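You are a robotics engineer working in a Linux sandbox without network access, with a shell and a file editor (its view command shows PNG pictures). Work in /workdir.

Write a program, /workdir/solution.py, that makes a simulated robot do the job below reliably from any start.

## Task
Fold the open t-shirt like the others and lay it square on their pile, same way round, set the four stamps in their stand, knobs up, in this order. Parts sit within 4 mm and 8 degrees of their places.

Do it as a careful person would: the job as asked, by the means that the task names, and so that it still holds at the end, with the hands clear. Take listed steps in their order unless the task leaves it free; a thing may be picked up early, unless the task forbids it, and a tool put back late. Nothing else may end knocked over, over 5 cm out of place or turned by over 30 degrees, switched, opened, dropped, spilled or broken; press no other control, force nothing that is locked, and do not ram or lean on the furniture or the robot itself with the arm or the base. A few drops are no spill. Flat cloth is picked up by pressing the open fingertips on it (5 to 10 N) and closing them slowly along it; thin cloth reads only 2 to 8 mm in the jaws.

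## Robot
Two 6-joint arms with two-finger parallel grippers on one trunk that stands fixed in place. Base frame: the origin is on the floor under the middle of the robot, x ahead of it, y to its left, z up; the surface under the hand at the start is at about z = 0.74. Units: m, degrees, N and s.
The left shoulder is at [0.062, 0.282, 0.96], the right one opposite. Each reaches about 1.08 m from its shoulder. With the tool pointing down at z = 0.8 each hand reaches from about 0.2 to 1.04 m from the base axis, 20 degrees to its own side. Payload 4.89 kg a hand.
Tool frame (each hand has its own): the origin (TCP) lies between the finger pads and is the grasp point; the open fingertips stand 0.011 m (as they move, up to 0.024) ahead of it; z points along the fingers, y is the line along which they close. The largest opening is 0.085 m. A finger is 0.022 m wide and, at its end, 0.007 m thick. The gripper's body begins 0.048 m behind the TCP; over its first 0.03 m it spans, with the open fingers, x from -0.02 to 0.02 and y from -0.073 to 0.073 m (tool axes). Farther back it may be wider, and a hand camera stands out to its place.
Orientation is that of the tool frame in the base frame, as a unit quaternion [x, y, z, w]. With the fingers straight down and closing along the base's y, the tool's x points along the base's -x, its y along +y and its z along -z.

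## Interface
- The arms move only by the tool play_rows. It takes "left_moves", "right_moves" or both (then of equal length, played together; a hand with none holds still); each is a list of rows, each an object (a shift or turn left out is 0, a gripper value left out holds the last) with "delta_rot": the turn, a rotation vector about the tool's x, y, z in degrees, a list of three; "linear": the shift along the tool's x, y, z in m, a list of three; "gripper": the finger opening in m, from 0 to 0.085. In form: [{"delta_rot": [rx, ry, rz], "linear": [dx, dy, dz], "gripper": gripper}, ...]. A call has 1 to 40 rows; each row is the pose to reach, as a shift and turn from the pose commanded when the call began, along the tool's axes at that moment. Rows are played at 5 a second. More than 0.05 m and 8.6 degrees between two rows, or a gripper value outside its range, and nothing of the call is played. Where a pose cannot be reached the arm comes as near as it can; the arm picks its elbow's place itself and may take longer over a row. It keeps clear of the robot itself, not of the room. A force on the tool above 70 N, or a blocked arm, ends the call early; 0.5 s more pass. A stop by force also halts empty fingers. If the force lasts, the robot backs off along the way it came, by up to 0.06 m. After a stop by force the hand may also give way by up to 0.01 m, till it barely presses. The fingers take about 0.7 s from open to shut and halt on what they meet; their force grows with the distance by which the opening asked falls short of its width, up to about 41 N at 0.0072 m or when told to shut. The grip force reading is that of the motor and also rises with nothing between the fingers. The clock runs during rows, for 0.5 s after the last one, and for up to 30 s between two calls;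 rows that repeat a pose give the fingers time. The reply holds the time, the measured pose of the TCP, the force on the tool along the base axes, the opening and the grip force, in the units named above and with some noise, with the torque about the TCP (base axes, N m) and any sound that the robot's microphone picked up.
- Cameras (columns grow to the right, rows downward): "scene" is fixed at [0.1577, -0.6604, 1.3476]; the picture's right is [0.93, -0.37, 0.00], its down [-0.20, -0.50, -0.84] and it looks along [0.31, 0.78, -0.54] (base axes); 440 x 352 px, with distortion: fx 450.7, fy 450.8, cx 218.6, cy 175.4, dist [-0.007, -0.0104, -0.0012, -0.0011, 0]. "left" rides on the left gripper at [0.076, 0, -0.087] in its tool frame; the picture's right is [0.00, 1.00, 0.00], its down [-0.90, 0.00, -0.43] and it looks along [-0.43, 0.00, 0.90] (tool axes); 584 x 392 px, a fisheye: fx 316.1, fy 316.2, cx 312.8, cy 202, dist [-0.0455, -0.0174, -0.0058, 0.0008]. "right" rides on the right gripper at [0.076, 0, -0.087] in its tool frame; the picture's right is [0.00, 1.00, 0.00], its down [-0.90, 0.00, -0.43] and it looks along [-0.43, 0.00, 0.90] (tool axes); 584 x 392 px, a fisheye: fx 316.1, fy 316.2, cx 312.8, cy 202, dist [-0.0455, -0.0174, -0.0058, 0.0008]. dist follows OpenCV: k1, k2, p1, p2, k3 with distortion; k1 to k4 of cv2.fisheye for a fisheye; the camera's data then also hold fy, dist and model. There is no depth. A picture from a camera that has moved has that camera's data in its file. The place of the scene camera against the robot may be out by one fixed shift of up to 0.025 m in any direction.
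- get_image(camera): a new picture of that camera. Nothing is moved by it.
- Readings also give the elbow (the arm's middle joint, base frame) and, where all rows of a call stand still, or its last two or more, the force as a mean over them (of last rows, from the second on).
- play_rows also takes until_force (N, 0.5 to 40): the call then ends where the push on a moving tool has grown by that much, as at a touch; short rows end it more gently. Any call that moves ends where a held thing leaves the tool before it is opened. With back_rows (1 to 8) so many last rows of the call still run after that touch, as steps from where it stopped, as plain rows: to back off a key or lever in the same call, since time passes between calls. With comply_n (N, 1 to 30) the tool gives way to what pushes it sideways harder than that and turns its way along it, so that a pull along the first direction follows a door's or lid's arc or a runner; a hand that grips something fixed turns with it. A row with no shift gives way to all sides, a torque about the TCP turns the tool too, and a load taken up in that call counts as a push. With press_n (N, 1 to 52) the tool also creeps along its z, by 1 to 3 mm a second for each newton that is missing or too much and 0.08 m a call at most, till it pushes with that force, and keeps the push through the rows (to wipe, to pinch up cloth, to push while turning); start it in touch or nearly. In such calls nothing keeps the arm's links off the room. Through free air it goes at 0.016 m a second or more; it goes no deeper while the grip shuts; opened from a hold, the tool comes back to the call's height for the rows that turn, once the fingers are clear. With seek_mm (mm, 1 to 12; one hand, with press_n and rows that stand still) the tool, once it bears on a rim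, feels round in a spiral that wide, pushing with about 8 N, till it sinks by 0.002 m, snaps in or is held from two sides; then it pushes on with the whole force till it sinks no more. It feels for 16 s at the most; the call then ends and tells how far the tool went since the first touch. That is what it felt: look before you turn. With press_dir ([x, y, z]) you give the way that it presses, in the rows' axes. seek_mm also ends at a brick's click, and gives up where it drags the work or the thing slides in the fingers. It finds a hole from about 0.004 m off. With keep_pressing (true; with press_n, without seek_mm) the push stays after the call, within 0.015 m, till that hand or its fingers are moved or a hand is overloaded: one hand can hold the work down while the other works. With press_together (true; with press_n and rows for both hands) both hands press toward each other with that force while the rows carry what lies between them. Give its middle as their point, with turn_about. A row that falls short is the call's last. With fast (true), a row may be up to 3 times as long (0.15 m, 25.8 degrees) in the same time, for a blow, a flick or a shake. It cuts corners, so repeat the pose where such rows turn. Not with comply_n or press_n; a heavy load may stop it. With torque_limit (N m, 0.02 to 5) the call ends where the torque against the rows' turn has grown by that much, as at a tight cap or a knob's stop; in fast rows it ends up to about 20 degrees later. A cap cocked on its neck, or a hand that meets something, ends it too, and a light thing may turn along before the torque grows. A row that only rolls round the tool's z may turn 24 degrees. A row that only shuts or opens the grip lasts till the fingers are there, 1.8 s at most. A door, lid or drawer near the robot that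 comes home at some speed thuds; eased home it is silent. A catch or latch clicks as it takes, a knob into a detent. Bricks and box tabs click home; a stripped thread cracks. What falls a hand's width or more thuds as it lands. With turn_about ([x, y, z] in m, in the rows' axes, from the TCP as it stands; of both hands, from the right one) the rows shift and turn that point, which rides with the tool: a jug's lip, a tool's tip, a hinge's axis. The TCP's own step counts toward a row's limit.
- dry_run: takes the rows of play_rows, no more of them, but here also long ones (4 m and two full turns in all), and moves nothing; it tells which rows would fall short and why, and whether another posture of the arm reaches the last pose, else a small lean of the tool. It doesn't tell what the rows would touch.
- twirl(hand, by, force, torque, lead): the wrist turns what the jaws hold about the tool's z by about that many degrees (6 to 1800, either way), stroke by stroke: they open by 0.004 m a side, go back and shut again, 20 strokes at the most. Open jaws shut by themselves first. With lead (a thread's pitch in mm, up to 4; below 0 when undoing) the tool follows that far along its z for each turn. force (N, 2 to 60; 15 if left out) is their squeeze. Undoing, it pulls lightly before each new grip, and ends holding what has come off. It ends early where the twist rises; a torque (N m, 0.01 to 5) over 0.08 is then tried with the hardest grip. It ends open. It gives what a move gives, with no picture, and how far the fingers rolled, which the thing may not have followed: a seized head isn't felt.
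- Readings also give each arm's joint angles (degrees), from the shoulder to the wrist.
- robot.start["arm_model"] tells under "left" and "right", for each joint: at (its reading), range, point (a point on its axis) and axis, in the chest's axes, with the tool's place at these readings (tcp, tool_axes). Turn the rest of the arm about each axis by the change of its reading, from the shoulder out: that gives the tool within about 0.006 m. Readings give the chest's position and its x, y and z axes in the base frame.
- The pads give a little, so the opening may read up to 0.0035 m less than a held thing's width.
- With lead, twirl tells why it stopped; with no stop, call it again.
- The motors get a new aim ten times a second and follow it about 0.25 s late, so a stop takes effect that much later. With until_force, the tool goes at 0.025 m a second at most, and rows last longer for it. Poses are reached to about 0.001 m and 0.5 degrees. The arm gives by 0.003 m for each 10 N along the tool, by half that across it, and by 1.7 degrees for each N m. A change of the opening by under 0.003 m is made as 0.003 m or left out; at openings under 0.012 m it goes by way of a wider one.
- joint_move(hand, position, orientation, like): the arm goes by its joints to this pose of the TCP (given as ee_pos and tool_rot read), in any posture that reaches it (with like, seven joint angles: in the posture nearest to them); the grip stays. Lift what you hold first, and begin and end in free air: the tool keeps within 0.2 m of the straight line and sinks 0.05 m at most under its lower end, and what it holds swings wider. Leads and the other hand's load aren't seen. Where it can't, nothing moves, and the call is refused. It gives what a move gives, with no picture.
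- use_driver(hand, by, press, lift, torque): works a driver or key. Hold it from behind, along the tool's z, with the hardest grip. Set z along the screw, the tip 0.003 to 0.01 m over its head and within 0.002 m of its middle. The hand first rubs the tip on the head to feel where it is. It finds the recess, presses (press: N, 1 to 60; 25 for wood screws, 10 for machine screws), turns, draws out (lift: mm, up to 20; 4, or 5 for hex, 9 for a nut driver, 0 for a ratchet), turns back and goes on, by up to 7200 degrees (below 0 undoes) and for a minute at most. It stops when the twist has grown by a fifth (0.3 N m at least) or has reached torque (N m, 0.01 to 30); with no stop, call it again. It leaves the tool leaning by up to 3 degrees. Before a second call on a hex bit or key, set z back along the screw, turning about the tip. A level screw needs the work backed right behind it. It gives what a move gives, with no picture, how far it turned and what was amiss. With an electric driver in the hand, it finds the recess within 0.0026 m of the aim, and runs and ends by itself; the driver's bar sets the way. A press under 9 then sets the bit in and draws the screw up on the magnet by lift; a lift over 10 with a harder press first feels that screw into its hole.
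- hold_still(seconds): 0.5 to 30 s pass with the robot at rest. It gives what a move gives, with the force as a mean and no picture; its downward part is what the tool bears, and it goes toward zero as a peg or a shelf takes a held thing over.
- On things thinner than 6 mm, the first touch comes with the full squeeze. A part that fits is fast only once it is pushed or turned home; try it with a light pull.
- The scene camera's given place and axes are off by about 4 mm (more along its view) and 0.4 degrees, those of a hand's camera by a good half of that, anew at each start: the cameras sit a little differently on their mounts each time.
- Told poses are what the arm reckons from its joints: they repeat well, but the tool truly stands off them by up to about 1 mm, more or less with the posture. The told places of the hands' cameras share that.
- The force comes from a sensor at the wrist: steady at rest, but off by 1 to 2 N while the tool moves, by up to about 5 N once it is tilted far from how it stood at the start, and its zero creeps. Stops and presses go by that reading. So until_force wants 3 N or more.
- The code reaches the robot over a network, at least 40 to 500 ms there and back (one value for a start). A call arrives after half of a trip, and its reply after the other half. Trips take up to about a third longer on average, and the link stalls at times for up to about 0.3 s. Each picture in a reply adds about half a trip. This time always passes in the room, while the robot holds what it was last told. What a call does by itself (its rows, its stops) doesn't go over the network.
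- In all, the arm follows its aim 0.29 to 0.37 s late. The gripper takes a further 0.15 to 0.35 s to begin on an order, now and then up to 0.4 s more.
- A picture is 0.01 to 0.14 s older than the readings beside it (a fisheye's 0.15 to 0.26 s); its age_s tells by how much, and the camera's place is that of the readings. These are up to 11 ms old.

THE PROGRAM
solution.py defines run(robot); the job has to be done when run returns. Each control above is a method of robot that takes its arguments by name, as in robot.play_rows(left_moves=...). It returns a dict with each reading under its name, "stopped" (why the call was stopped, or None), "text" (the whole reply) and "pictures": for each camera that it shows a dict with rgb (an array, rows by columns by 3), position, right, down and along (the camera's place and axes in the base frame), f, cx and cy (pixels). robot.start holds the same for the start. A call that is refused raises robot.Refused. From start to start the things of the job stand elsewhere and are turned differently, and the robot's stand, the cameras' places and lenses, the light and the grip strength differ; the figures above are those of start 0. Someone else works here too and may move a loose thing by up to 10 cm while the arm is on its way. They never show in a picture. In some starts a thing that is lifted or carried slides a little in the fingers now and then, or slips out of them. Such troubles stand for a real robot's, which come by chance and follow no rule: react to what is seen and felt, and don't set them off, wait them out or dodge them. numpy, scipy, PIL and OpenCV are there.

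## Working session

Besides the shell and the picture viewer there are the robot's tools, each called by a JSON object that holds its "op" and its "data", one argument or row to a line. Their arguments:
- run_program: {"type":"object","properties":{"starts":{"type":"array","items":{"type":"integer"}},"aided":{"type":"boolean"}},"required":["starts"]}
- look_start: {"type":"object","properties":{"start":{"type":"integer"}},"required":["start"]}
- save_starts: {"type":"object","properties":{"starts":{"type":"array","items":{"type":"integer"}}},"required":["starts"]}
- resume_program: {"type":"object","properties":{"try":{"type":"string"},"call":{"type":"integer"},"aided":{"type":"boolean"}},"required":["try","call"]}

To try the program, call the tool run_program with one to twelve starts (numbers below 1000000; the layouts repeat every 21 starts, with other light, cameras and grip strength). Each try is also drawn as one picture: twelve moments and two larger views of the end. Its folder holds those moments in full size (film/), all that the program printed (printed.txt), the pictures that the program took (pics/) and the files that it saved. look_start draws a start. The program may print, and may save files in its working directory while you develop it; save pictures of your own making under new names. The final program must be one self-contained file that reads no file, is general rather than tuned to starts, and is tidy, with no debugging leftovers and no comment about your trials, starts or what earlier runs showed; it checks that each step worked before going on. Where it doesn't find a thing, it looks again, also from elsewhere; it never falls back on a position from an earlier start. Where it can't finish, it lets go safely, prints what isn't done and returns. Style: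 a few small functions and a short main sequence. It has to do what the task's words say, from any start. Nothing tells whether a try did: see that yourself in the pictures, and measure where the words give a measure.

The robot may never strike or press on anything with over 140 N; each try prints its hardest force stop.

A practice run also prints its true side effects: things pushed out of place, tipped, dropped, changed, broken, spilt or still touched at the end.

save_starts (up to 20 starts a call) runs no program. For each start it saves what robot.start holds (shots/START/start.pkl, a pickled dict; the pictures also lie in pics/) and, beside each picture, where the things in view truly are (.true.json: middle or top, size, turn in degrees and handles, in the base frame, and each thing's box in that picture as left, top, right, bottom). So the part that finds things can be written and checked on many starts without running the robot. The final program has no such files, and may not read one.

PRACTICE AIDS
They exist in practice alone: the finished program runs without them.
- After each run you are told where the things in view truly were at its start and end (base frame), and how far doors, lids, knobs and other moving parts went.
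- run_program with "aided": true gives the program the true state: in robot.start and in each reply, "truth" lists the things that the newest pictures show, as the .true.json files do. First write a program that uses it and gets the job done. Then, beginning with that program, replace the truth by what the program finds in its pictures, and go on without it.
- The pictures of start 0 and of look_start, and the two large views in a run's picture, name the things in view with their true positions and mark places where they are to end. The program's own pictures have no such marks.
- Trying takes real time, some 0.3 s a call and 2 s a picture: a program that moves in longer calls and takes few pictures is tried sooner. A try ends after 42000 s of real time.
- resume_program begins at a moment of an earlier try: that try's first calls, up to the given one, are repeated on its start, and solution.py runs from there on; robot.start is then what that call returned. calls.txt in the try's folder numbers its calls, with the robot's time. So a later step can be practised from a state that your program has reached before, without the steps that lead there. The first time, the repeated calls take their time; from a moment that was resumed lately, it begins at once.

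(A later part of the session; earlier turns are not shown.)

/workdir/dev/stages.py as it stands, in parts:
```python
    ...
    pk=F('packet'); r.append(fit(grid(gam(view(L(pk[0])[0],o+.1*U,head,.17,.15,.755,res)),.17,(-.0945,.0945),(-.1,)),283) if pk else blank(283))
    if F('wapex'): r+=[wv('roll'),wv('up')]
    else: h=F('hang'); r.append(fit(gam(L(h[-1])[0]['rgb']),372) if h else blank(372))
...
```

{"op": "run_program", "data": {
  "starts": [3,0,9,14,11,17,1,5,2,4,8,6],
  "aided": true
}}

```text
start 3: the program ran to its end; ended at 204 s after 161 calls; force stops 0; side effects: none; picture: runs/017_start3/film.png
truly, at the start (base frame, m): blue t-shirt middle [0.744, 0.25, 0.742], its own corners (two of the hem, then the upper outer ends) [[0.966, 0.428, 0.742], [0.984, 0.096, 0.742], [0.642, -0.008, 0.743], [0.616, 0.496, 0.743]], the middle of its top edge [0.541, 0.239, 0.742], 100% lying open; round stamp middle [0.789, 0.005, 0.763], turned -69.0 degrees; round stamp middle [0.901, -0.16, 0.763], turned -62.0 degrees; round stamp middle [0.863, 0.042, 0.763], turned -89.0 degrees; round stamp middle [0.83, -0.077, 0.763], turned 30.0 degrees; stamp stand middle [0.685, -0.15, 0.749], turned 90.0 degrees; napkin middle [0.37, 0.26, 0.741], its own corners [[0.206, 0.127, 0.741], [0.502, 0.097, 0.742], [0.528, 0.392, 0.741], [0.242, 0.422, 0.741]], 99% lying open; hexagonal resist block middle [0.5, 0.545, 0.758], turned -73.0 degrees; blue indigo pot middle [0.425, 0.545, 0.766], turned -90.0 degrees; kit case middle [0.395, -0.11, 0.757], turned -90.0 degrees; triangular resist block middle [0.356, 0.547, 0.758], turned -73.0 degrees
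truly, at the end (base frame, m): blue t-shirt middle [0.826, 0.623, 0.786], its own corners (two of the hem, then the upper outer ends) [[0.821, 0.706, 0.858], [0.778, 0.716, 0.835], [0.879, 0.589, 0.756], [0.79, 0.541, 0.763]], the middle of its top edge [0.839, 0.488, 0.742], 30% lying open; round stamp middle [0.789, 0.005, 0.763], turned -69.0 degrees; round stamp middle [0.901, -0.16, 0.763], turned -62.0 degrees; round stamp middle [0.863, 0.042, 0.763], turned -89.0 degrees; round stamp middle [0.83, -0.077, 0.763], turned 30.0 degrees; stamp stand middle [0.685, -0.15, 0.749], turned 90.0 degrees; folded blue t-shirt middle [0.791, 0.684, 0.771], turned 107.0 degrees; folded blue t-shirt middle [0.793, 0.676, 0.75], turned 104.0 degrees; kit case middle [0.395, -0.11, 0.757], turned -90.0 degrees; hexagonal resist block middle [0.5, 0.545, 0.758], turned -73.0 degrees; square resist block middle [0.462, 0.625, 0.758], turned -73.0 degrees; blue indigo pot middle [0.425, 0.545, 0.766], turned -90.0 degrees

start 0: the program ran to its end; ended at 195 s after 145 calls; force stops 0; side effects: none; picture: runs/017_start0/film.png
truly, at the start (base frame, m): blue t-shirt middle [0.506, -0.25, 0.742], its own corners (two of the hem, then the upper outer ends) [[0.283, -0.428, 0.742], [0.266, -0.096, 0.742], [0.608, 0.008, 0.743], [0.634, -0.496, 0.743]], the middle of its top edge [0.709, -0.239, 0.742], 100% lying open; round stamp middle [0.33, 0.109, 0.763], turned 72.0 degrees; round stamp middle [0.319, 0.242, 0.763], turned 2.0 degrees; round stamp middle [0.407, -0.052, 0.763], turned -17.0 degrees; round stamp middle [0.457, 0.216, 0.763], turned 17.0 degrees; stamp stand middle [0.565, 0.15, 0.749], turned -90.0 degrees; kit case middle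 [0.855, 0.11, 0.757], turned 90.0 degrees; napkin middle [0.88, -0.26, 0.741], its own corners [[1.044, -0.128, 0.741], [0.748, -0.097, 0.742], [0.722, -0.392, 0.741], [1.008, -0.422, 0.741]], 99% lying open; hexagonal resist block middle [0.75, -0.545, 0.758], turned 107.0 degrees
truly, at the end (base frame, m): blue t-shirt middle [0.433, -0.534, 0.783], its own corners (two of the hem, then the upper outer ends) [[0.438, -0.601, 0.783], [0.397, -0.674, 0.792], [0.411, -0.461, 0.756], [0.454, -0.503, 0.8]], the middle of its top edge [0.518, -0.434, 0.742], 29% lying open; round stamp middle [0.33, 0.109, 0.763], turned 72.0 degrees; round stamp middle [0.319, 0.242, 0.763], turned 2.0 degrees; round stamp middle [0.407, -0.052, 0.763], turned -17.0 degrees; round stamp middle [0.457, 0.216, 0.763], turned 17.0 degrees; folded blue t-shirt middle [0.466, -0.622, 0.771], turned -98.0 degrees; folded blue t-shirt middle [0.464, -0.624, 0.75], turned -100.0 degrees; kit case middle [0.855, 0.11, 0.757], turned 90.0 degrees; stamp stand middle [0.565, 0.15, 0.749], turned -90.0 degrees; hexagonal resist block middle [0.75, -0.545, 0.758], turned 107.0 degrees; blue indigo pot middle [0.825, -0.545, 0.766], turned 90.0 degrees; square resist block middle [0.788, -0.625, 0.758], turned 107.0 degrees; napkin middle [0.88, -0.26, 0.741], its own corners [[1.044, -0.128, 0.741], [0.748, -0.097, 0.742], [0.722, -0.392, 0.741], [1.008, -0.422, 0.741]], 99% lying open; red madder pot middle [0.863, -0.625, 0.766], turned 90.0 degrees; triangular resist block middle [0.893, -0.547, 0.758], turned 107.0 degrees

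start 9: the program ran to its end; ended at 206 s after 187 calls; force stops 0; side effects: none; picture: runs/017_start9/film.png
truly, at the start (base frame, m): blue t-shirt middle [0.744, 0.25, 0.742], its own corners (two of the hem, then the upper outer ends) [[0.966, 0.428, 0.742], [0.984, 0.096, 0.742], [0.642, -0.008, 0.743], [0.616, 0.496, 0.743]], the middle of its top edge [0.541, 0.239, 0.742], 100% lying open; round stamp middle [0.874, 0.031, 0.763], turned -140.0 degrees; round stamp middle [0.849, -0.147, 0.763], turned 6.0 degrees; round stamp middle [0.84, -0.058, 0.763], turned 106.0 degrees; round stamp middle [0.955, -0.162, 0.763], turned -105.0 degrees; kit case middle [0.395, -0.11, 0.757], turned -90.0 degrees; stamp stand middle [0.685, -0.15, 0.749], turned 90.0 degrees; hexagonal resist block middle [0.5, 0.545, 0.758], turned -73.0 degrees; blue indigo pot middle [0.425, 0.545, 0.766], turned -90.0 degrees; folded blue t-shirt middle [0.776, 0.655, 0.771], turned 98.0 degrees
truly, at the end (base frame, m): blue t-shirt middle [0.842, 0.596, 0.782], its own corners (two of the hem, then the upper outer ends) [[0.762, 0.598, 0.783], [0.728, 0.619, 0.798], [0.921, 0.568, 0.751], [0.912, 0.539, 0.754]], the middle of its top edge [0.887, 0.462, 0.742], 32% lying open; round stamp middle [0.874, 0.031, 0.763], turned -140.0 degrees; round stamp middle [0.849, -0.147, 0.763], turned 6.0 degrees; round stamp middle [0.84, -0.058, 0.763], turned 106.0 degrees; round stamp middle [0.955, -0.162, 0.763], turned -105.0 degrees; stamp stand middle [0.685, -0.15, 0.749], turned 90.0 degrees; folded blue t-shirt middle [0.776, 0.655, 0.771], turned 98.0 degrees; folded blue t-shirt middle [0.776, 0.647, 0.75], turned 95.0 degrees; hexagonal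 resist block middle [0.5, 0.545, 0.758], turned -73.0 degrees; kit case middle [0.395, -0.11, 0.757], turned -90.0 degrees; square resist block middle [0.462, 0.625, 0.758], turned -73.0 degrees; blue indigo pot middle [0.425, 0.545, 0.766], turned -90.0 degrees

start 14: the program ran to its end; ended at 226 s after 152 calls; force stops 0; side effects: none; picture: runs/017_start14/film.png
truly, at the start (base frame, m): blue t-shirt middle [0.744, 0.25, 0.742], its own corners (two of the hem, then the upper outer ends) [[0.966, 0.428, 0.742], [0.984, 0.096, 0.742], [0.642, -0.008, 0.743], [0.616, 0.496, 0.743]], the middle of its top edge [0.541, 0.239, 0.742], 100% lying open; round stamp middle [0.831, 0.015, 0.763], turned 92.0 degrees; round stamp middle [0.949, -0.202, 0.763], turned -81.0 degrees; round stamp middle [0.773, -0.263, 0.763], turned 153.0 degrees; round stamp middle [0.817, -0.178, 0.763], turned -119.0 degrees; kit case middle [0.395, -0.11, 0.757], turned -90.0 degrees; napkin middle [0.37, 0.26, 0.741], its own corners [[0.206, 0.127, 0.741], [0.502, 0.097, 0.742], [0.528, 0.392, 0.741], [0.242, 0.422, 0.741]], 99% lying open; stamp stand middle [0.685, -0.15, 0.749], turned 90.0 degrees
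truly, at the end (base frame, m): blue t-shirt middle [0.793, 0.628, 0.788], its own corners (two of the hem, then the upper outer ends) [[0.84, 0.634, 0.811], [0.734, 0.729, 0.783], [0.841, 0.579, 0.753], [0.751, 0.558, 0.773]], the middle of its top edge [0.804, 0.493, 0.742], 30% lying open; round stamp middle [0.831, 0.015, 0.763], turned 92.0 degrees; round stamp middle [0.949, -0.202, 0.763], turned -81.0 degrees; round stamp middle [0.773, -0.263, 0.763], turned 153.0 degrees; round stamp middle [0.817, -0.178, 0.763], turned -119.0 degrees; stamp stand middle [0.685, -0.15, 0.749], turned 90.0 degrees; folded blue t-shirt middle [0.759, 0.678, 0.771], turned 112.0 degrees; folded blue t-shirt middle [0.761, 0.675, 0.75], turned 110.0 degrees; kit case middle [0.395, -0.11, 0.757], turned -90.0 degrees; hexagonal resist block middle [0.5, 0.545, 0.758], turned -73.0 degrees; square resist block middle [0.462, 0.625, 0.758], turned -73.0 degrees; blue indigo pot middle [0.425, 0.545, 0.766], turned -90.0 degrees

start 11: the program ran to its end; ended at 232 s after 159 calls; force stops 0; side effects: none; picture: runs/017_start11/film.png
truly, at the start (base frame, m): blue t-shirt middle [0.506, -0.25, 0.742], its own corners (two of the hem, then the upper outer ends) [[0.283, -0.428, 0.742], [0.266, -0.096, 0.742], [0.608, 0.008, 0.743], [0.634, -0.496, 0.743]], the middle of its top edge [0.709, -0.239, 0.742], 100% lying open; round stamp middle [0.33, 0.267, 0.763], turned 78.0 degrees; round stamp middle [0.392, 0.081, 0.763], turned 101.0 degrees; round stamp middle [0.371, 0.16, 0.763], turned -15.0 degrees; round stamp middle [0.44, 0.239, 0.763], turned -103.0 degrees; stamp stand middle [0.565, 0.15, 0.749], turned -90.0 degrees; kit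 case middle [0.855, 0.11, 0.757], turned 90.0 degrees
truly, at the end (base frame, m): blue t-shirt middle [0.472, -0.548, 0.785], its own corners (two of the hem, then the upper outer ends) [[0.49, -0.671, 0.786], [0.544, -0.711, 0.786], [0.411, -0.485, 0.768], [0.502, -0.479, 0.749]], the middle of its top edge [0.49, -0.41, 0.742], 27% lying open; round stamp middle [0.33, 0.267, 0.763], turned 78.0 degrees; round stamp middle [0.392, 0.081, 0.763], turned 101.0 degrees; round stamp middle [0.371, 0.16, 0.763], turned -15.0 degrees; round stamp middle [0.44, 0.239, 0.763], turned -103.0 degrees; hexagonal resist block middle [0.75, -0.545, 0.758], turned 107.0 degrees; folded blue t-shirt middle [0.524, -0.636, 0.771], turned -109.0 degrees; folded blue t-shirt middle [0.522, -0.631, 0.75], turned -111.0 degrees; kit case middle [0.855, 0.11, 0.757], turned 90.0 degrees; stamp stand middle [0.565, 0.15, 0.749], turned -90.0 degrees; blue indigo pot middle [0.825, -0.545, 0.766], turned 90.0 degrees; square resist block middle [0.788, -0.625, 0.758], turned 107.0 degrees; triangular resist block middle [0.893, -0.547, 0.758], turned 107.0 degrees; red madder pot middle [0.863, -0.625, 0.766], turned 90.0 degrees; napkin middle [0.88, -0.26, 0.741], its own corners [[1.044, -0.128, 0.741], [0.748, -0.097, 0.742], [0.722, -0.392, 0.741], [1.008, -0.422, 0.741]], 99% lying open; purple logwood pot middle [0.938, -0.625, 0.766], turned 90.0 degrees

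start 17: the program ran to its end; ended at 244 s after 171 calls; force stops 0; side effects: none; picture: runs/017_start17/film.png
truly, at the start (base frame, m): blue t-shirt middle [0.744, 0.25, 0.742], its own corners (two of the hem, then the upper outer ends) [[0.966, 0.428, 0.742], [0.984, 0.096, 0.742], [0.642, -0.008, 0.743], [0.616, 0.496, 0.743]], the middle of its top edge [0.541, 0.239, 0.742], 100% lying open; round stamp middle [0.871, -0.106, 0.763], turned 81.0 degrees; round stamp middle [0.946, -0.071, 0.763], turned -66.0 degrees; round stamp middle [0.923, -0.187, 0.763], turned -144.0 degrees; round stamp middle [0.842, -0.003, 0.763], turned 104.0 degrees; kit case middle [0.395, -0.11, 0.757], turned -90.0 degrees; stamp stand middle [0.685, -0.15, 0.749], turned 90.0 degrees; hexagonal resist block middle [0.5, 0.545, 0.758], turned -73.0 degrees; blue indigo pot middle [0.425, 0.545, 0.766], turned -90.0 degrees; napkin middle [0.37, 0.26, 0.741], its own corners [[0.206, 0.127, 0.741], [0.502, 0.097, 0.742], [0.528, 0.392, 0.741], [0.242, 0.422, 0.741]], 99% lying open; folded blue t-shirt middle [0.776, 0.65, 0.771], turned 77.0 degrees; folded blue t-shirt middle [0.778, 0.648, 0.75], turned 74.0 degrees; square resist block middle [0.462, 0.625, 0.758], turned -73.0 degrees; triangular resist block middle [0.356, 0.547, 0.758], turned -73.0 degrees
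truly, at the end (base frame, m): blue t-shirt middle [0.776, 0.613, 0.786], its own corners (two of the hem, then the upper outer ends) [[0.689, 0.522, 0.744], [0.711, 0.654, 0.795], [0.761, 0.592, 0.796], [0.723, 0.454, 0.747]], the middle of its top edge [0.683, 0.64, 0.784], 32% lying open; round stamp middle [0.871, -0.106, 0.763], turned 81.0 degrees; round stamp middle [0.946, -0.071, 0.763], turned -66.0 degrees; round stamp middle [0.923, -0.187, 0.763], turned -144.0 degrees; round stamp middle [0.842, -0.003, 0.763], turned 104.0 degrees; stamp stand middle [0.685, -0.15, 0.749], turned 90.0 degrees; folded blue t-shirt middle [0.776, 0.65, 0.771], turned 77.0 degrees; folded blue t-shirt middle [0.778, 0.648, 0.75], turned 74.0 degrees; hexagonal resist block middle [0.5, 0.545, 0.758], turned -73.0 degrees; blue indigo pot middle [0.425, 0.545, 0.766], turned -90.0 degrees; square resist block middle [0.462, 0.625, 0.758], turned -73.0 degrees; kit case middle [0.395, -0.11, 0.757], turned -90.0 degrees; red madder pot middle [0.387, 0.625, 0.766], turned -90.0 degrees; triangular resist block middle [0.356, 0.547, 0.758], turned -73.0 degrees; napkin middle [0.37, 0.26, 0.741], its own corners [[0.206, 0.127, 0.741], [0.502, 0.097, 0.742], [0.528, 0.392, 0.741], [0.242, 0.422, 0.741]], 99% lying open

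start 1: the program ran to its end; ended at 197 s after 160 calls; force stops 0; side effects: none; picture: runs/017_start1/film.png
truly, at the start (base frame, m): blue t-shirt middle [0.744, 0.2, 0.742], its own corners (two of the hem, then the upper outer ends) [[0.966, 0.378, 0.742], [0.984, 0.046, 0.742], [0.642, -0.058, 0.743], [0.616, 0.446, 0.743]], the middle of its top edge [0.541, 0.189, 0.742], 100% lying open; round stamp middle [0.914, -0.312, 0.763], turned 148.0 degrees; round stamp middle [0.873, -0.218, 0.763], turned 143.0 degrees; round stamp middle [0.855, -0.135, 0.763], turned 81.0 degrees; round stamp middle [0.78, -0.216, 0.763], turned -12.0 degrees; napkin middle [0.37, 0.21, 0.741], its own corners [[0.206, 0.077, 0.741], [0.502, 0.047, 0.742], [0.528, 0.342, 0.741], [0.242, 0.372, 0.741]], 99% lying open; stamp stand middle [0.685, -0.2, 0.749], turned 90.0 degrees; kit case middle [0.395, -0.16, 0.757], turned -90.0 degrees
truly, at the end (base frame, m): blue t-shirt middle [0.75, 0.6, 0.79], its own corners (two of the hem, then the upper outer ends) [[0.717, 0.494, 0.743], [0.69, 0.643, 0.783], [0.752, 0.579, 0.8], [0.716, 0.439, 0.743]], the middle of its top edge [0.673, 0.597, 0.785], 28% lying open; round stamp middle [0.914, -0.312, 0.763], turned 148.0 degrees; round stamp middle [0.873, -0.218, 0.763], turned 143.0 degrees; round stamp middle [0.855, -0.135, 0.763], turned 81.0 degrees; round stamp middle [0.78, -0.216, 0.763], turned -12.0 degrees; stamp stand middle [0.685, -0.2, 0.749], turned 90.0 degrees; folded blue t-shirt middle [0.746, 0.638, 0.771], turned 108.0 degrees; folded blue t-shirt middle [0.748, 0.631, 0.75], turned 105.0 degrees; hexagonal resist block middle [0.5, 0.495, 0.758], turned -73.0 degrees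; kit case middle [0.395, -0.16, 0.757], turned -90.0 degrees; square resist block middle [0.462, 0.575, 0.758], turned -73.0 degrees; blue indigo pot middle [0.425, 0.495, 0.766], turned -90.0 degrees

start 5: the program ran to its end; ended at 219 s after 161 calls; force stops 0; side effects: none; picture: runs/017_start5/film.png
truly, at the start (base frame, m): blue t-shirt middle [0.744, 0.2, 0.742], its own corners (two of the hem, then the upper outer ends) [[0.966, 0.378, 0.742], [0.984, 0.046, 0.742], [0.642, -0.058, 0.743], [0.616, 0.446, 0.743]], the middle of its top edge [0.541, 0.189, 0.742], 100% lying open; round stamp middle [0.837, -0.062, 0.763], turned 48.0 degrees; round stamp middle [0.89, -0.214, 0.763], turned 178.0 degrees; round stamp middle [0.901, -0.299, 0.763], turned -14.0 degrees; round stamp middle [0.958, -0.092, 0.763], turned -167.0 degrees; stamp stand middle [0.685, -0.2, 0.749], turned 90.0 degrees; kit case middle [0.395, -0.16, 0.757], turned -90.0 degrees; napkin middle [0.37, 0.21, 0.741], its own corners [[0.206, 0.077, 0.741], [0.502, 0.047, 0.742], [0.528, 0.342, 0.741], [0.242, 0.372, 0.741]], 99% lying open; hexagonal resist block middle [0.5, 0.495, 0.758], turned -73.0 degrees; blue indigo pot middle [0.425, 0.495, 0.766], turned -90.0 degrees
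truly, at the end (base frame, m): blue t-shirt middle [0.775, 0.566, 0.792], its own corners (two of the hem, then the upper outer ends) [[0.625, 0.498, 0.742], [0.727, 0.61, 0.798], [0.77, 0.627, 0.796], [0.756, 0.505, 0.789]], the middle of its top edge [0.676, 0.581, 0.794], 28% lying open; round stamp middle [0.837, -0.062, 0.763], turned 48.0 degrees; round stamp middle [0.89, -0.214, 0.763], turned 178.0 degrees; round stamp middle [0.901, -0.299, 0.763], turned -14.0 degrees; round stamp middle [0.958, -0.092, 0.763], turned -167.0 degrees; stamp stand middle [0.685, -0.2, 0.749], turned 90.0 degrees; folded blue t-shirt middle [0.773, 0.59, 0.771], turned 75.0 degrees; folded blue t-shirt middle [0.775, 0.587, 0.75], turned 72.0 degrees; hexagonal resist block middle [0.5, 0.495, 0.758], turned -73.0 degrees; blue indigo pot middle [0.425, 0.495, 0.766], turned -90.0 degrees; square resist block middle [0.462, 0.575, 0.758], turned -73.0 degrees; kit case middle [0.395, -0.16, 0.757], turned -90.0 degrees; red madder pot middle [0.387, 0.575, 0.766], turned -90.0 degrees; triangular resist block middle [0.356, 0.497, 0.758], turned -73.0 degrees; napkin middle [0.37, 0.21, 0.741], its own corners [[0.206, 0.077, 0.741], [0.502, 0.047, 0.742], [0.528, 0.342, 0.741], [0.242, 0.372, 0.741]], 99% lying open

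start 2: the program ran to its end; ended at 210 s after 213 calls; force stops 0; side effects: none; picture: runs/017_start2/film.png
truly, at the start (base frame, m): blue t-shirt middle [0.744, 0.15, 0.742], its own corners (two of the hem, then the upper outer ends) [[0.966, 0.328, 0.742], [0.984, -0.004, 0.742], [0.642, -0.108, 0.743], [0.616, 0.396, 0.743]], the middle of its top edge [0.541, 0.139, 0.742], 100% lying open; round stamp middle [0.922, -0.083, 0.763], turned -154.0 degrees; round stamp middle [0.78, -0.139, 0.763], turned 20.0 degrees; round stamp middle [0.857, -0.17, 0.763], turned -144.0 degrees; round stamp middle [0.873, -0.365, 0.763], turned 126.0 degrees; napkin middle [0.37, 0.16, 0.741], its own corners [[0.206, 0.027, 0.741], [0.502, -0.003, 0.742], [0.528, 0.292, 0.741], [0.242, 0.322, 0.741]], 99% lying open; kit case middle [0.395, -0.21, 0.757], turned -90.0 degrees; stamp stand middle [0.685, -0.25, 0.749], turned 90.0 degrees; hexagonal resist block middle [0.5, 0.445, 0.758], turned -73.0 degrees; blue indigo pot middle [0.425, 0.445, 0.766], turned -90.0 degrees
truly, at the end (base frame, m): blue t-shirt middle [0.715, 0.521, 0.803], its own corners (two of the hem, then the upper outer ends) [[0.65, 0.448, 0.764], [0.707, 0.495, 0.783], [0.677, 0.604, 0.783], [0.63, 0.444, 0.771]], the middle of its top edge [0.665, 0.525, 0.831], 24% lying open; round stamp middle [0.922, -0.083, 0.763], turned -154.0 degrees; round stamp middle [0.78, -0.139, 0.763], turned 20.0 degrees; round stamp middle [0.857, -0.17, 0.763], turned -144.0 degrees; round stamp middle [0.873, -0.365, 0.763], turned 126.0 degrees; stamp stand middle [0.685, -0.25, 0.749], turned 90.0 degrees; folded blue t-shirt middle [0.739, 0.531, 0.771], turned 77.0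 degrees; folded blue t-shirt middle [0.741, 0.53, 0.75], turned 75.0 degrees; hexagonal resist block middle [0.5, 0.445, 0.758], turned -73.0 degrees; blue indigo pot middle [0.425, 0.445, 0.766], turned -90.0 degrees; square resist block middle [0.462, 0.525, 0.758], turned -73.0 degrees; kit case middle [0.395, -0.21, 0.757], turned -90.0 degrees; napkin middle [0.37, 0.16, 0.741], its own corners [[0.206, 0.027, 0.741], [0.502, -0.003, 0.742], [0.528, 0.292, 0.741], [0.242, 0.322, 0.741]], 99% lying open; triangular resist block middle [0.356, 0.447, 0.758], turned -73.0 degrees; red madder pot middle [0.387, 0.525, 0.766], turned -90.0 degrees

start 4: the program ran to its end; ended at 245 s after 257 calls; force stops 0; side effects: none; picture: runs/017_start4/film.png
truly, at the start (base frame, m): blue t-shirt middle [0.744, 0.1, 0.742], its own corners (two of the hem, then the upper outer ends) [[0.966, 0.278, 0.742], [0.984, -0.054, 0.742], [0.642, -0.158, 0.743], [0.616, 0.346, 0.743]], the middle of its top edge [0.541, 0.089, 0.742], 100% lying open; round stamp middle [0.825, -0.194, 0.763], turned -135.0 degrees; round stamp middle [0.903, -0.417, 0.763], turned 20.0 degrees; round stamp middle [0.921, -0.295, 0.763], turned 89.0 degrees; round stamp middle [0.758, -0.325, 0.763], turned 95.0 degrees; stamp stand middle [0.685, -0.3, 0.749], turned 90.0 degrees; kit case middle [0.395, -0.26, 0.757], turned -90.0 degrees; napkin middle [0.37, 0.11, 0.741], its own corners [[0.206, -0.023, 0.741], [0.502, -0.053, 0.742], [0.528, 0.242, 0.741], [0.242, 0.272, 0.741]], 99% lying open
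truly, at the end (base frame, m): blue t-shirt middle [0.823, 0.51, 0.794], its own corners (two of the hem, then the upper outer ends) [[0.722, 0.434, 0.787], [0.709, 0.459, 0.807], [0.734, 0.497, 0.806], [0.937, 0.452, 0.741]], the middle of its top edge [0.85, 0.459, 0.799], 25% lying open; round stamp middle [0.825, -0.194, 0.763], turned -135.0 degrees; round stamp middle [0.903, -0.417, 0.763], turned 20.0 degrees; round stamp middle [0.921, -0.295, 0.763], turned 89.0 degrees; round stamp middle [0.758, -0.325, 0.763], turned 95.0 degrees; stamp stand middle [0.685, -0.3, 0.749], turned 90.0 degrees; folded blue t-shirt middle [0.771, 0.498, 0.771], turned 106.0 degrees; folded blue t-shirt middle [0.772, 0.49, 0.75], turned 104.0 degrees; kit case middle [0.395, -0.26, 0.757], turned -90.0 degrees; hexagonal resist block middle [0.5, 0.395, 0.758], turned -73.0 degrees; square resist block middle [0.462, 0.475, 0.758], turned -73.0 degrees; blue indigo pot middle [0.425, 0.395, 0.766], turned -90.0 degrees

start 8: the program ran to its end; ended at 204 s after 160 calls; force stops 0; side effects: none; picture: runs/017_start8/film.png
truly, at the start (base frame, m): blue t-shirt middle [0.506, -0.25, 0.742], its own corners (two of the hem, then the upper outer ends) [[0.283, -0.428, 0.742], [0.266, -0.096, 0.742], [0.608, 0.008, 0.743], [0.634, -0.496, 0.743]], the middle of its top edge [0.709, -0.239, 0.742], 100% lying open; round stamp middle [0.372, 0.023, 0.763], turned 159.0 degrees; round stamp middle [0.34, 0.112, 0.763], turned -35.0 degrees; round stamp middle [0.453, 0.128, 0.763], turned 5.0 degrees; round stamp middle [0.429, 0.231, 0.763], turned -81.0 degrees; stamp stand middle [0.565, 0.15, 0.749], turned -90.0 degrees; napkin middle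 [0.88, -0.26, 0.741], its own corners [[1.044, -0.128, 0.741], [0.748, -0.097, 0.742], [0.722, -0.392, 0.741], [1.008, -0.422, 0.741]], 99% lying open; kit case middle [0.855, 0.11, 0.757], turned 90.0 degrees; hexagonal resist block middle [0.75, -0.545, 0.758], turned 107.0 degrees
truly, at the end (base frame, m): blue t-shirt middle [0.481, -0.612, 0.8], its own corners (two of the hem, then the upper outer ends) [[0.628, -0.542, 0.752], [0.58, -0.593, 0.741], [0.604, -0.628, 0.779], [0.498, -0.592, 0.782]], the middle of its top edge [0.478, -0.574, 0.792], 22% lying open; round stamp middle [0.372, 0.023, 0.763], turned 159.0 degrees; round stamp middle [0.34, 0.112, 0.763], turned -35.0 degrees; round stamp middle [0.453, 0.128, 0.763], turned 5.0 degrees; round stamp middle [0.429, 0.231, 0.763], turned -81.0 degrees; folded blue t-shirt middle [0.437, -0.609, 0.771], turned -80.0 degrees; folded blue t-shirt middle [0.437, -0.6, 0.75], turned -83.0 degrees; stamp stand middle [0.565, 0.15, 0.749], turned -90.0 degrees; kit case middle [0.855, 0.11, 0.757], turned 90.0 degrees; hexagonal resist block middle [0.75, -0.545, 0.758], turned 107.0 degrees

start 6: the program ran to its end; ended at 186 s after 148 calls; force stops 0; side effects: pt tee is still touched; picture: runs/017_start6/film.png
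truly, at the start (base frame, m): blue t-shirt middle [0.744, 0.1, 0.742], its own corners (two of the hem, then the upper outer ends) [[0.966, 0.278, 0.742], [0.984, -0.054, 0.742], [0.642, -0.158, 0.743], [0.616, 0.346, 0.743]], the middle of its top edge [0.541, 0.089, 0.742], 100% lying open; round stamp middle [0.941, -0.304, 0.763], turned -176.0 degrees; round stamp middle [0.824, -0.414, 0.763], turned 106.0 degrees; round stamp middle [0.765, -0.201, 0.763], turned 160.0 degrees; round stamp middle [0.82, -0.318, 0.763], turned -175.0 degrees; stamp stand middle [0.685, -0.3, 0.749], turned 90.0 degrees; kit case middle [0.395, -0.26, 0.757], turned -90.0 degrees; hexagonal resist block middle [0.5, 0.395, 0.758], turned -73.0 degrees; napkin middle [0.37, 0.11, 0.741], its own corners [[0.206, -0.023, 0.741], [0.502, -0.053, 0.742], [0.528, 0.242, 0.741], [0.242, 0.272, 0.741]], 99% lying open; blue indigo pot middle [0.425, 0.395, 0.766], turned -90.0 degrees; square resist block middle [0.462, 0.475, 0.758], turned -73.0 degrees
truly, at the end (base frame, m): blue t-shirt middle [0.694, 0.087, 0.753], its own corners (two of the hem, then the upper outer ends) [[0.574, 0.099, 0.762], [0.808, -0.033, 0.748], [0.646, 0.048, 0.756], [0.641, 0.158, 0.75]], the middle of its top edge [0.554, 0.09, 0.742], 32% lying open; round stamp middle [0.941, -0.304, 0.763], turned -176.0 degrees; round stamp middle [0.824, -0.414, 0.763], turned 106.0 degrees; round stamp middle [0.765, -0.201, 0.763], turned 160.0 degrees; round stamp middle [0.82, -0.318, 0.763], turned -175.0 degrees; stamp stand middle [0.685, -0.3, 0.749], turned 90.0 degrees; kit case middle [0.395, -0.26, 0.757], turned -90.0 degrees; napkin middle [0.37, 0.11, 0.741], its own corners [[0.206,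 -0.023, 0.741], [0.502, -0.053, 0.742], [0.528, 0.242, 0.741], [0.242, 0.272, 0.741]], 99% lying open; folded blue t-shirt middle [0.805, 0.501, 0.75], turned 115.0 degrees; folded blue t-shirt middle [0.801, 0.499, 0.771], turned 117.0 degrees; hexagonal resist block middle [0.5, 0.395, 0.758], turned -73.0 degrees
EXC
```

```bash
cd /workdir; sed -i "s/r+=\[wv('roll'),wv('up')\]/r+=[wv('roll'),wv('up')]/" dev/stages.py; python3 dev/stages.py 017 3 0 9 14 11 6; cp out/m.png out/m1.png;  python3 dev/stages.py 017 17 1 5 2 4 8; for s in 3 0 9 14 11 17 1 5 2 4 8 6; do echo "$s: $(grep -E '^(fold grip|up|laid)' runs/017_start$s/log.txt | sed -E 's/ t .* gap/ /; s/gf.*//' | tr '\n' ' ')"; done; tail -8 runs/017_start6/log.txt | cut -c1-400
```

```text
3: fold grip  0.0029  up  0.0023  laid  0.0023  
0: fold grip  0.0038  up  0.0038  laid  0.0035  
9: fold grip  0.0048  up  0.0048  laid  0.0048  
14: fold grip  0.0035  up  0.0035  laid  0.0035  
11: fold grip  0.0051  up  0.0044  laid  0.0041  
17: fold grip  0.0087  up  0.008  laid  0.008  
1: fold grip  0.0065  up  0.0059  laid  0.0059  
5: fold grip  0.008  up  0.0068  laid  0.0068  
2: fold grip  0.0059  up  0.004  laid  0.0036  
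4: fold grip  0.0081  up  0.0075  laid  0.0063  
8: fold grip  0.0036  up  0.0032  laid  0.0028  
6: 
              ~~~~~~~~~~~~~~~~~~~~^^^^^^^^^^^^^^^^^^^^^^^^^^^^^^
           ~~~~~~~~~~~~^^
Refused: the controller broke the call off; the robot may have moved
```

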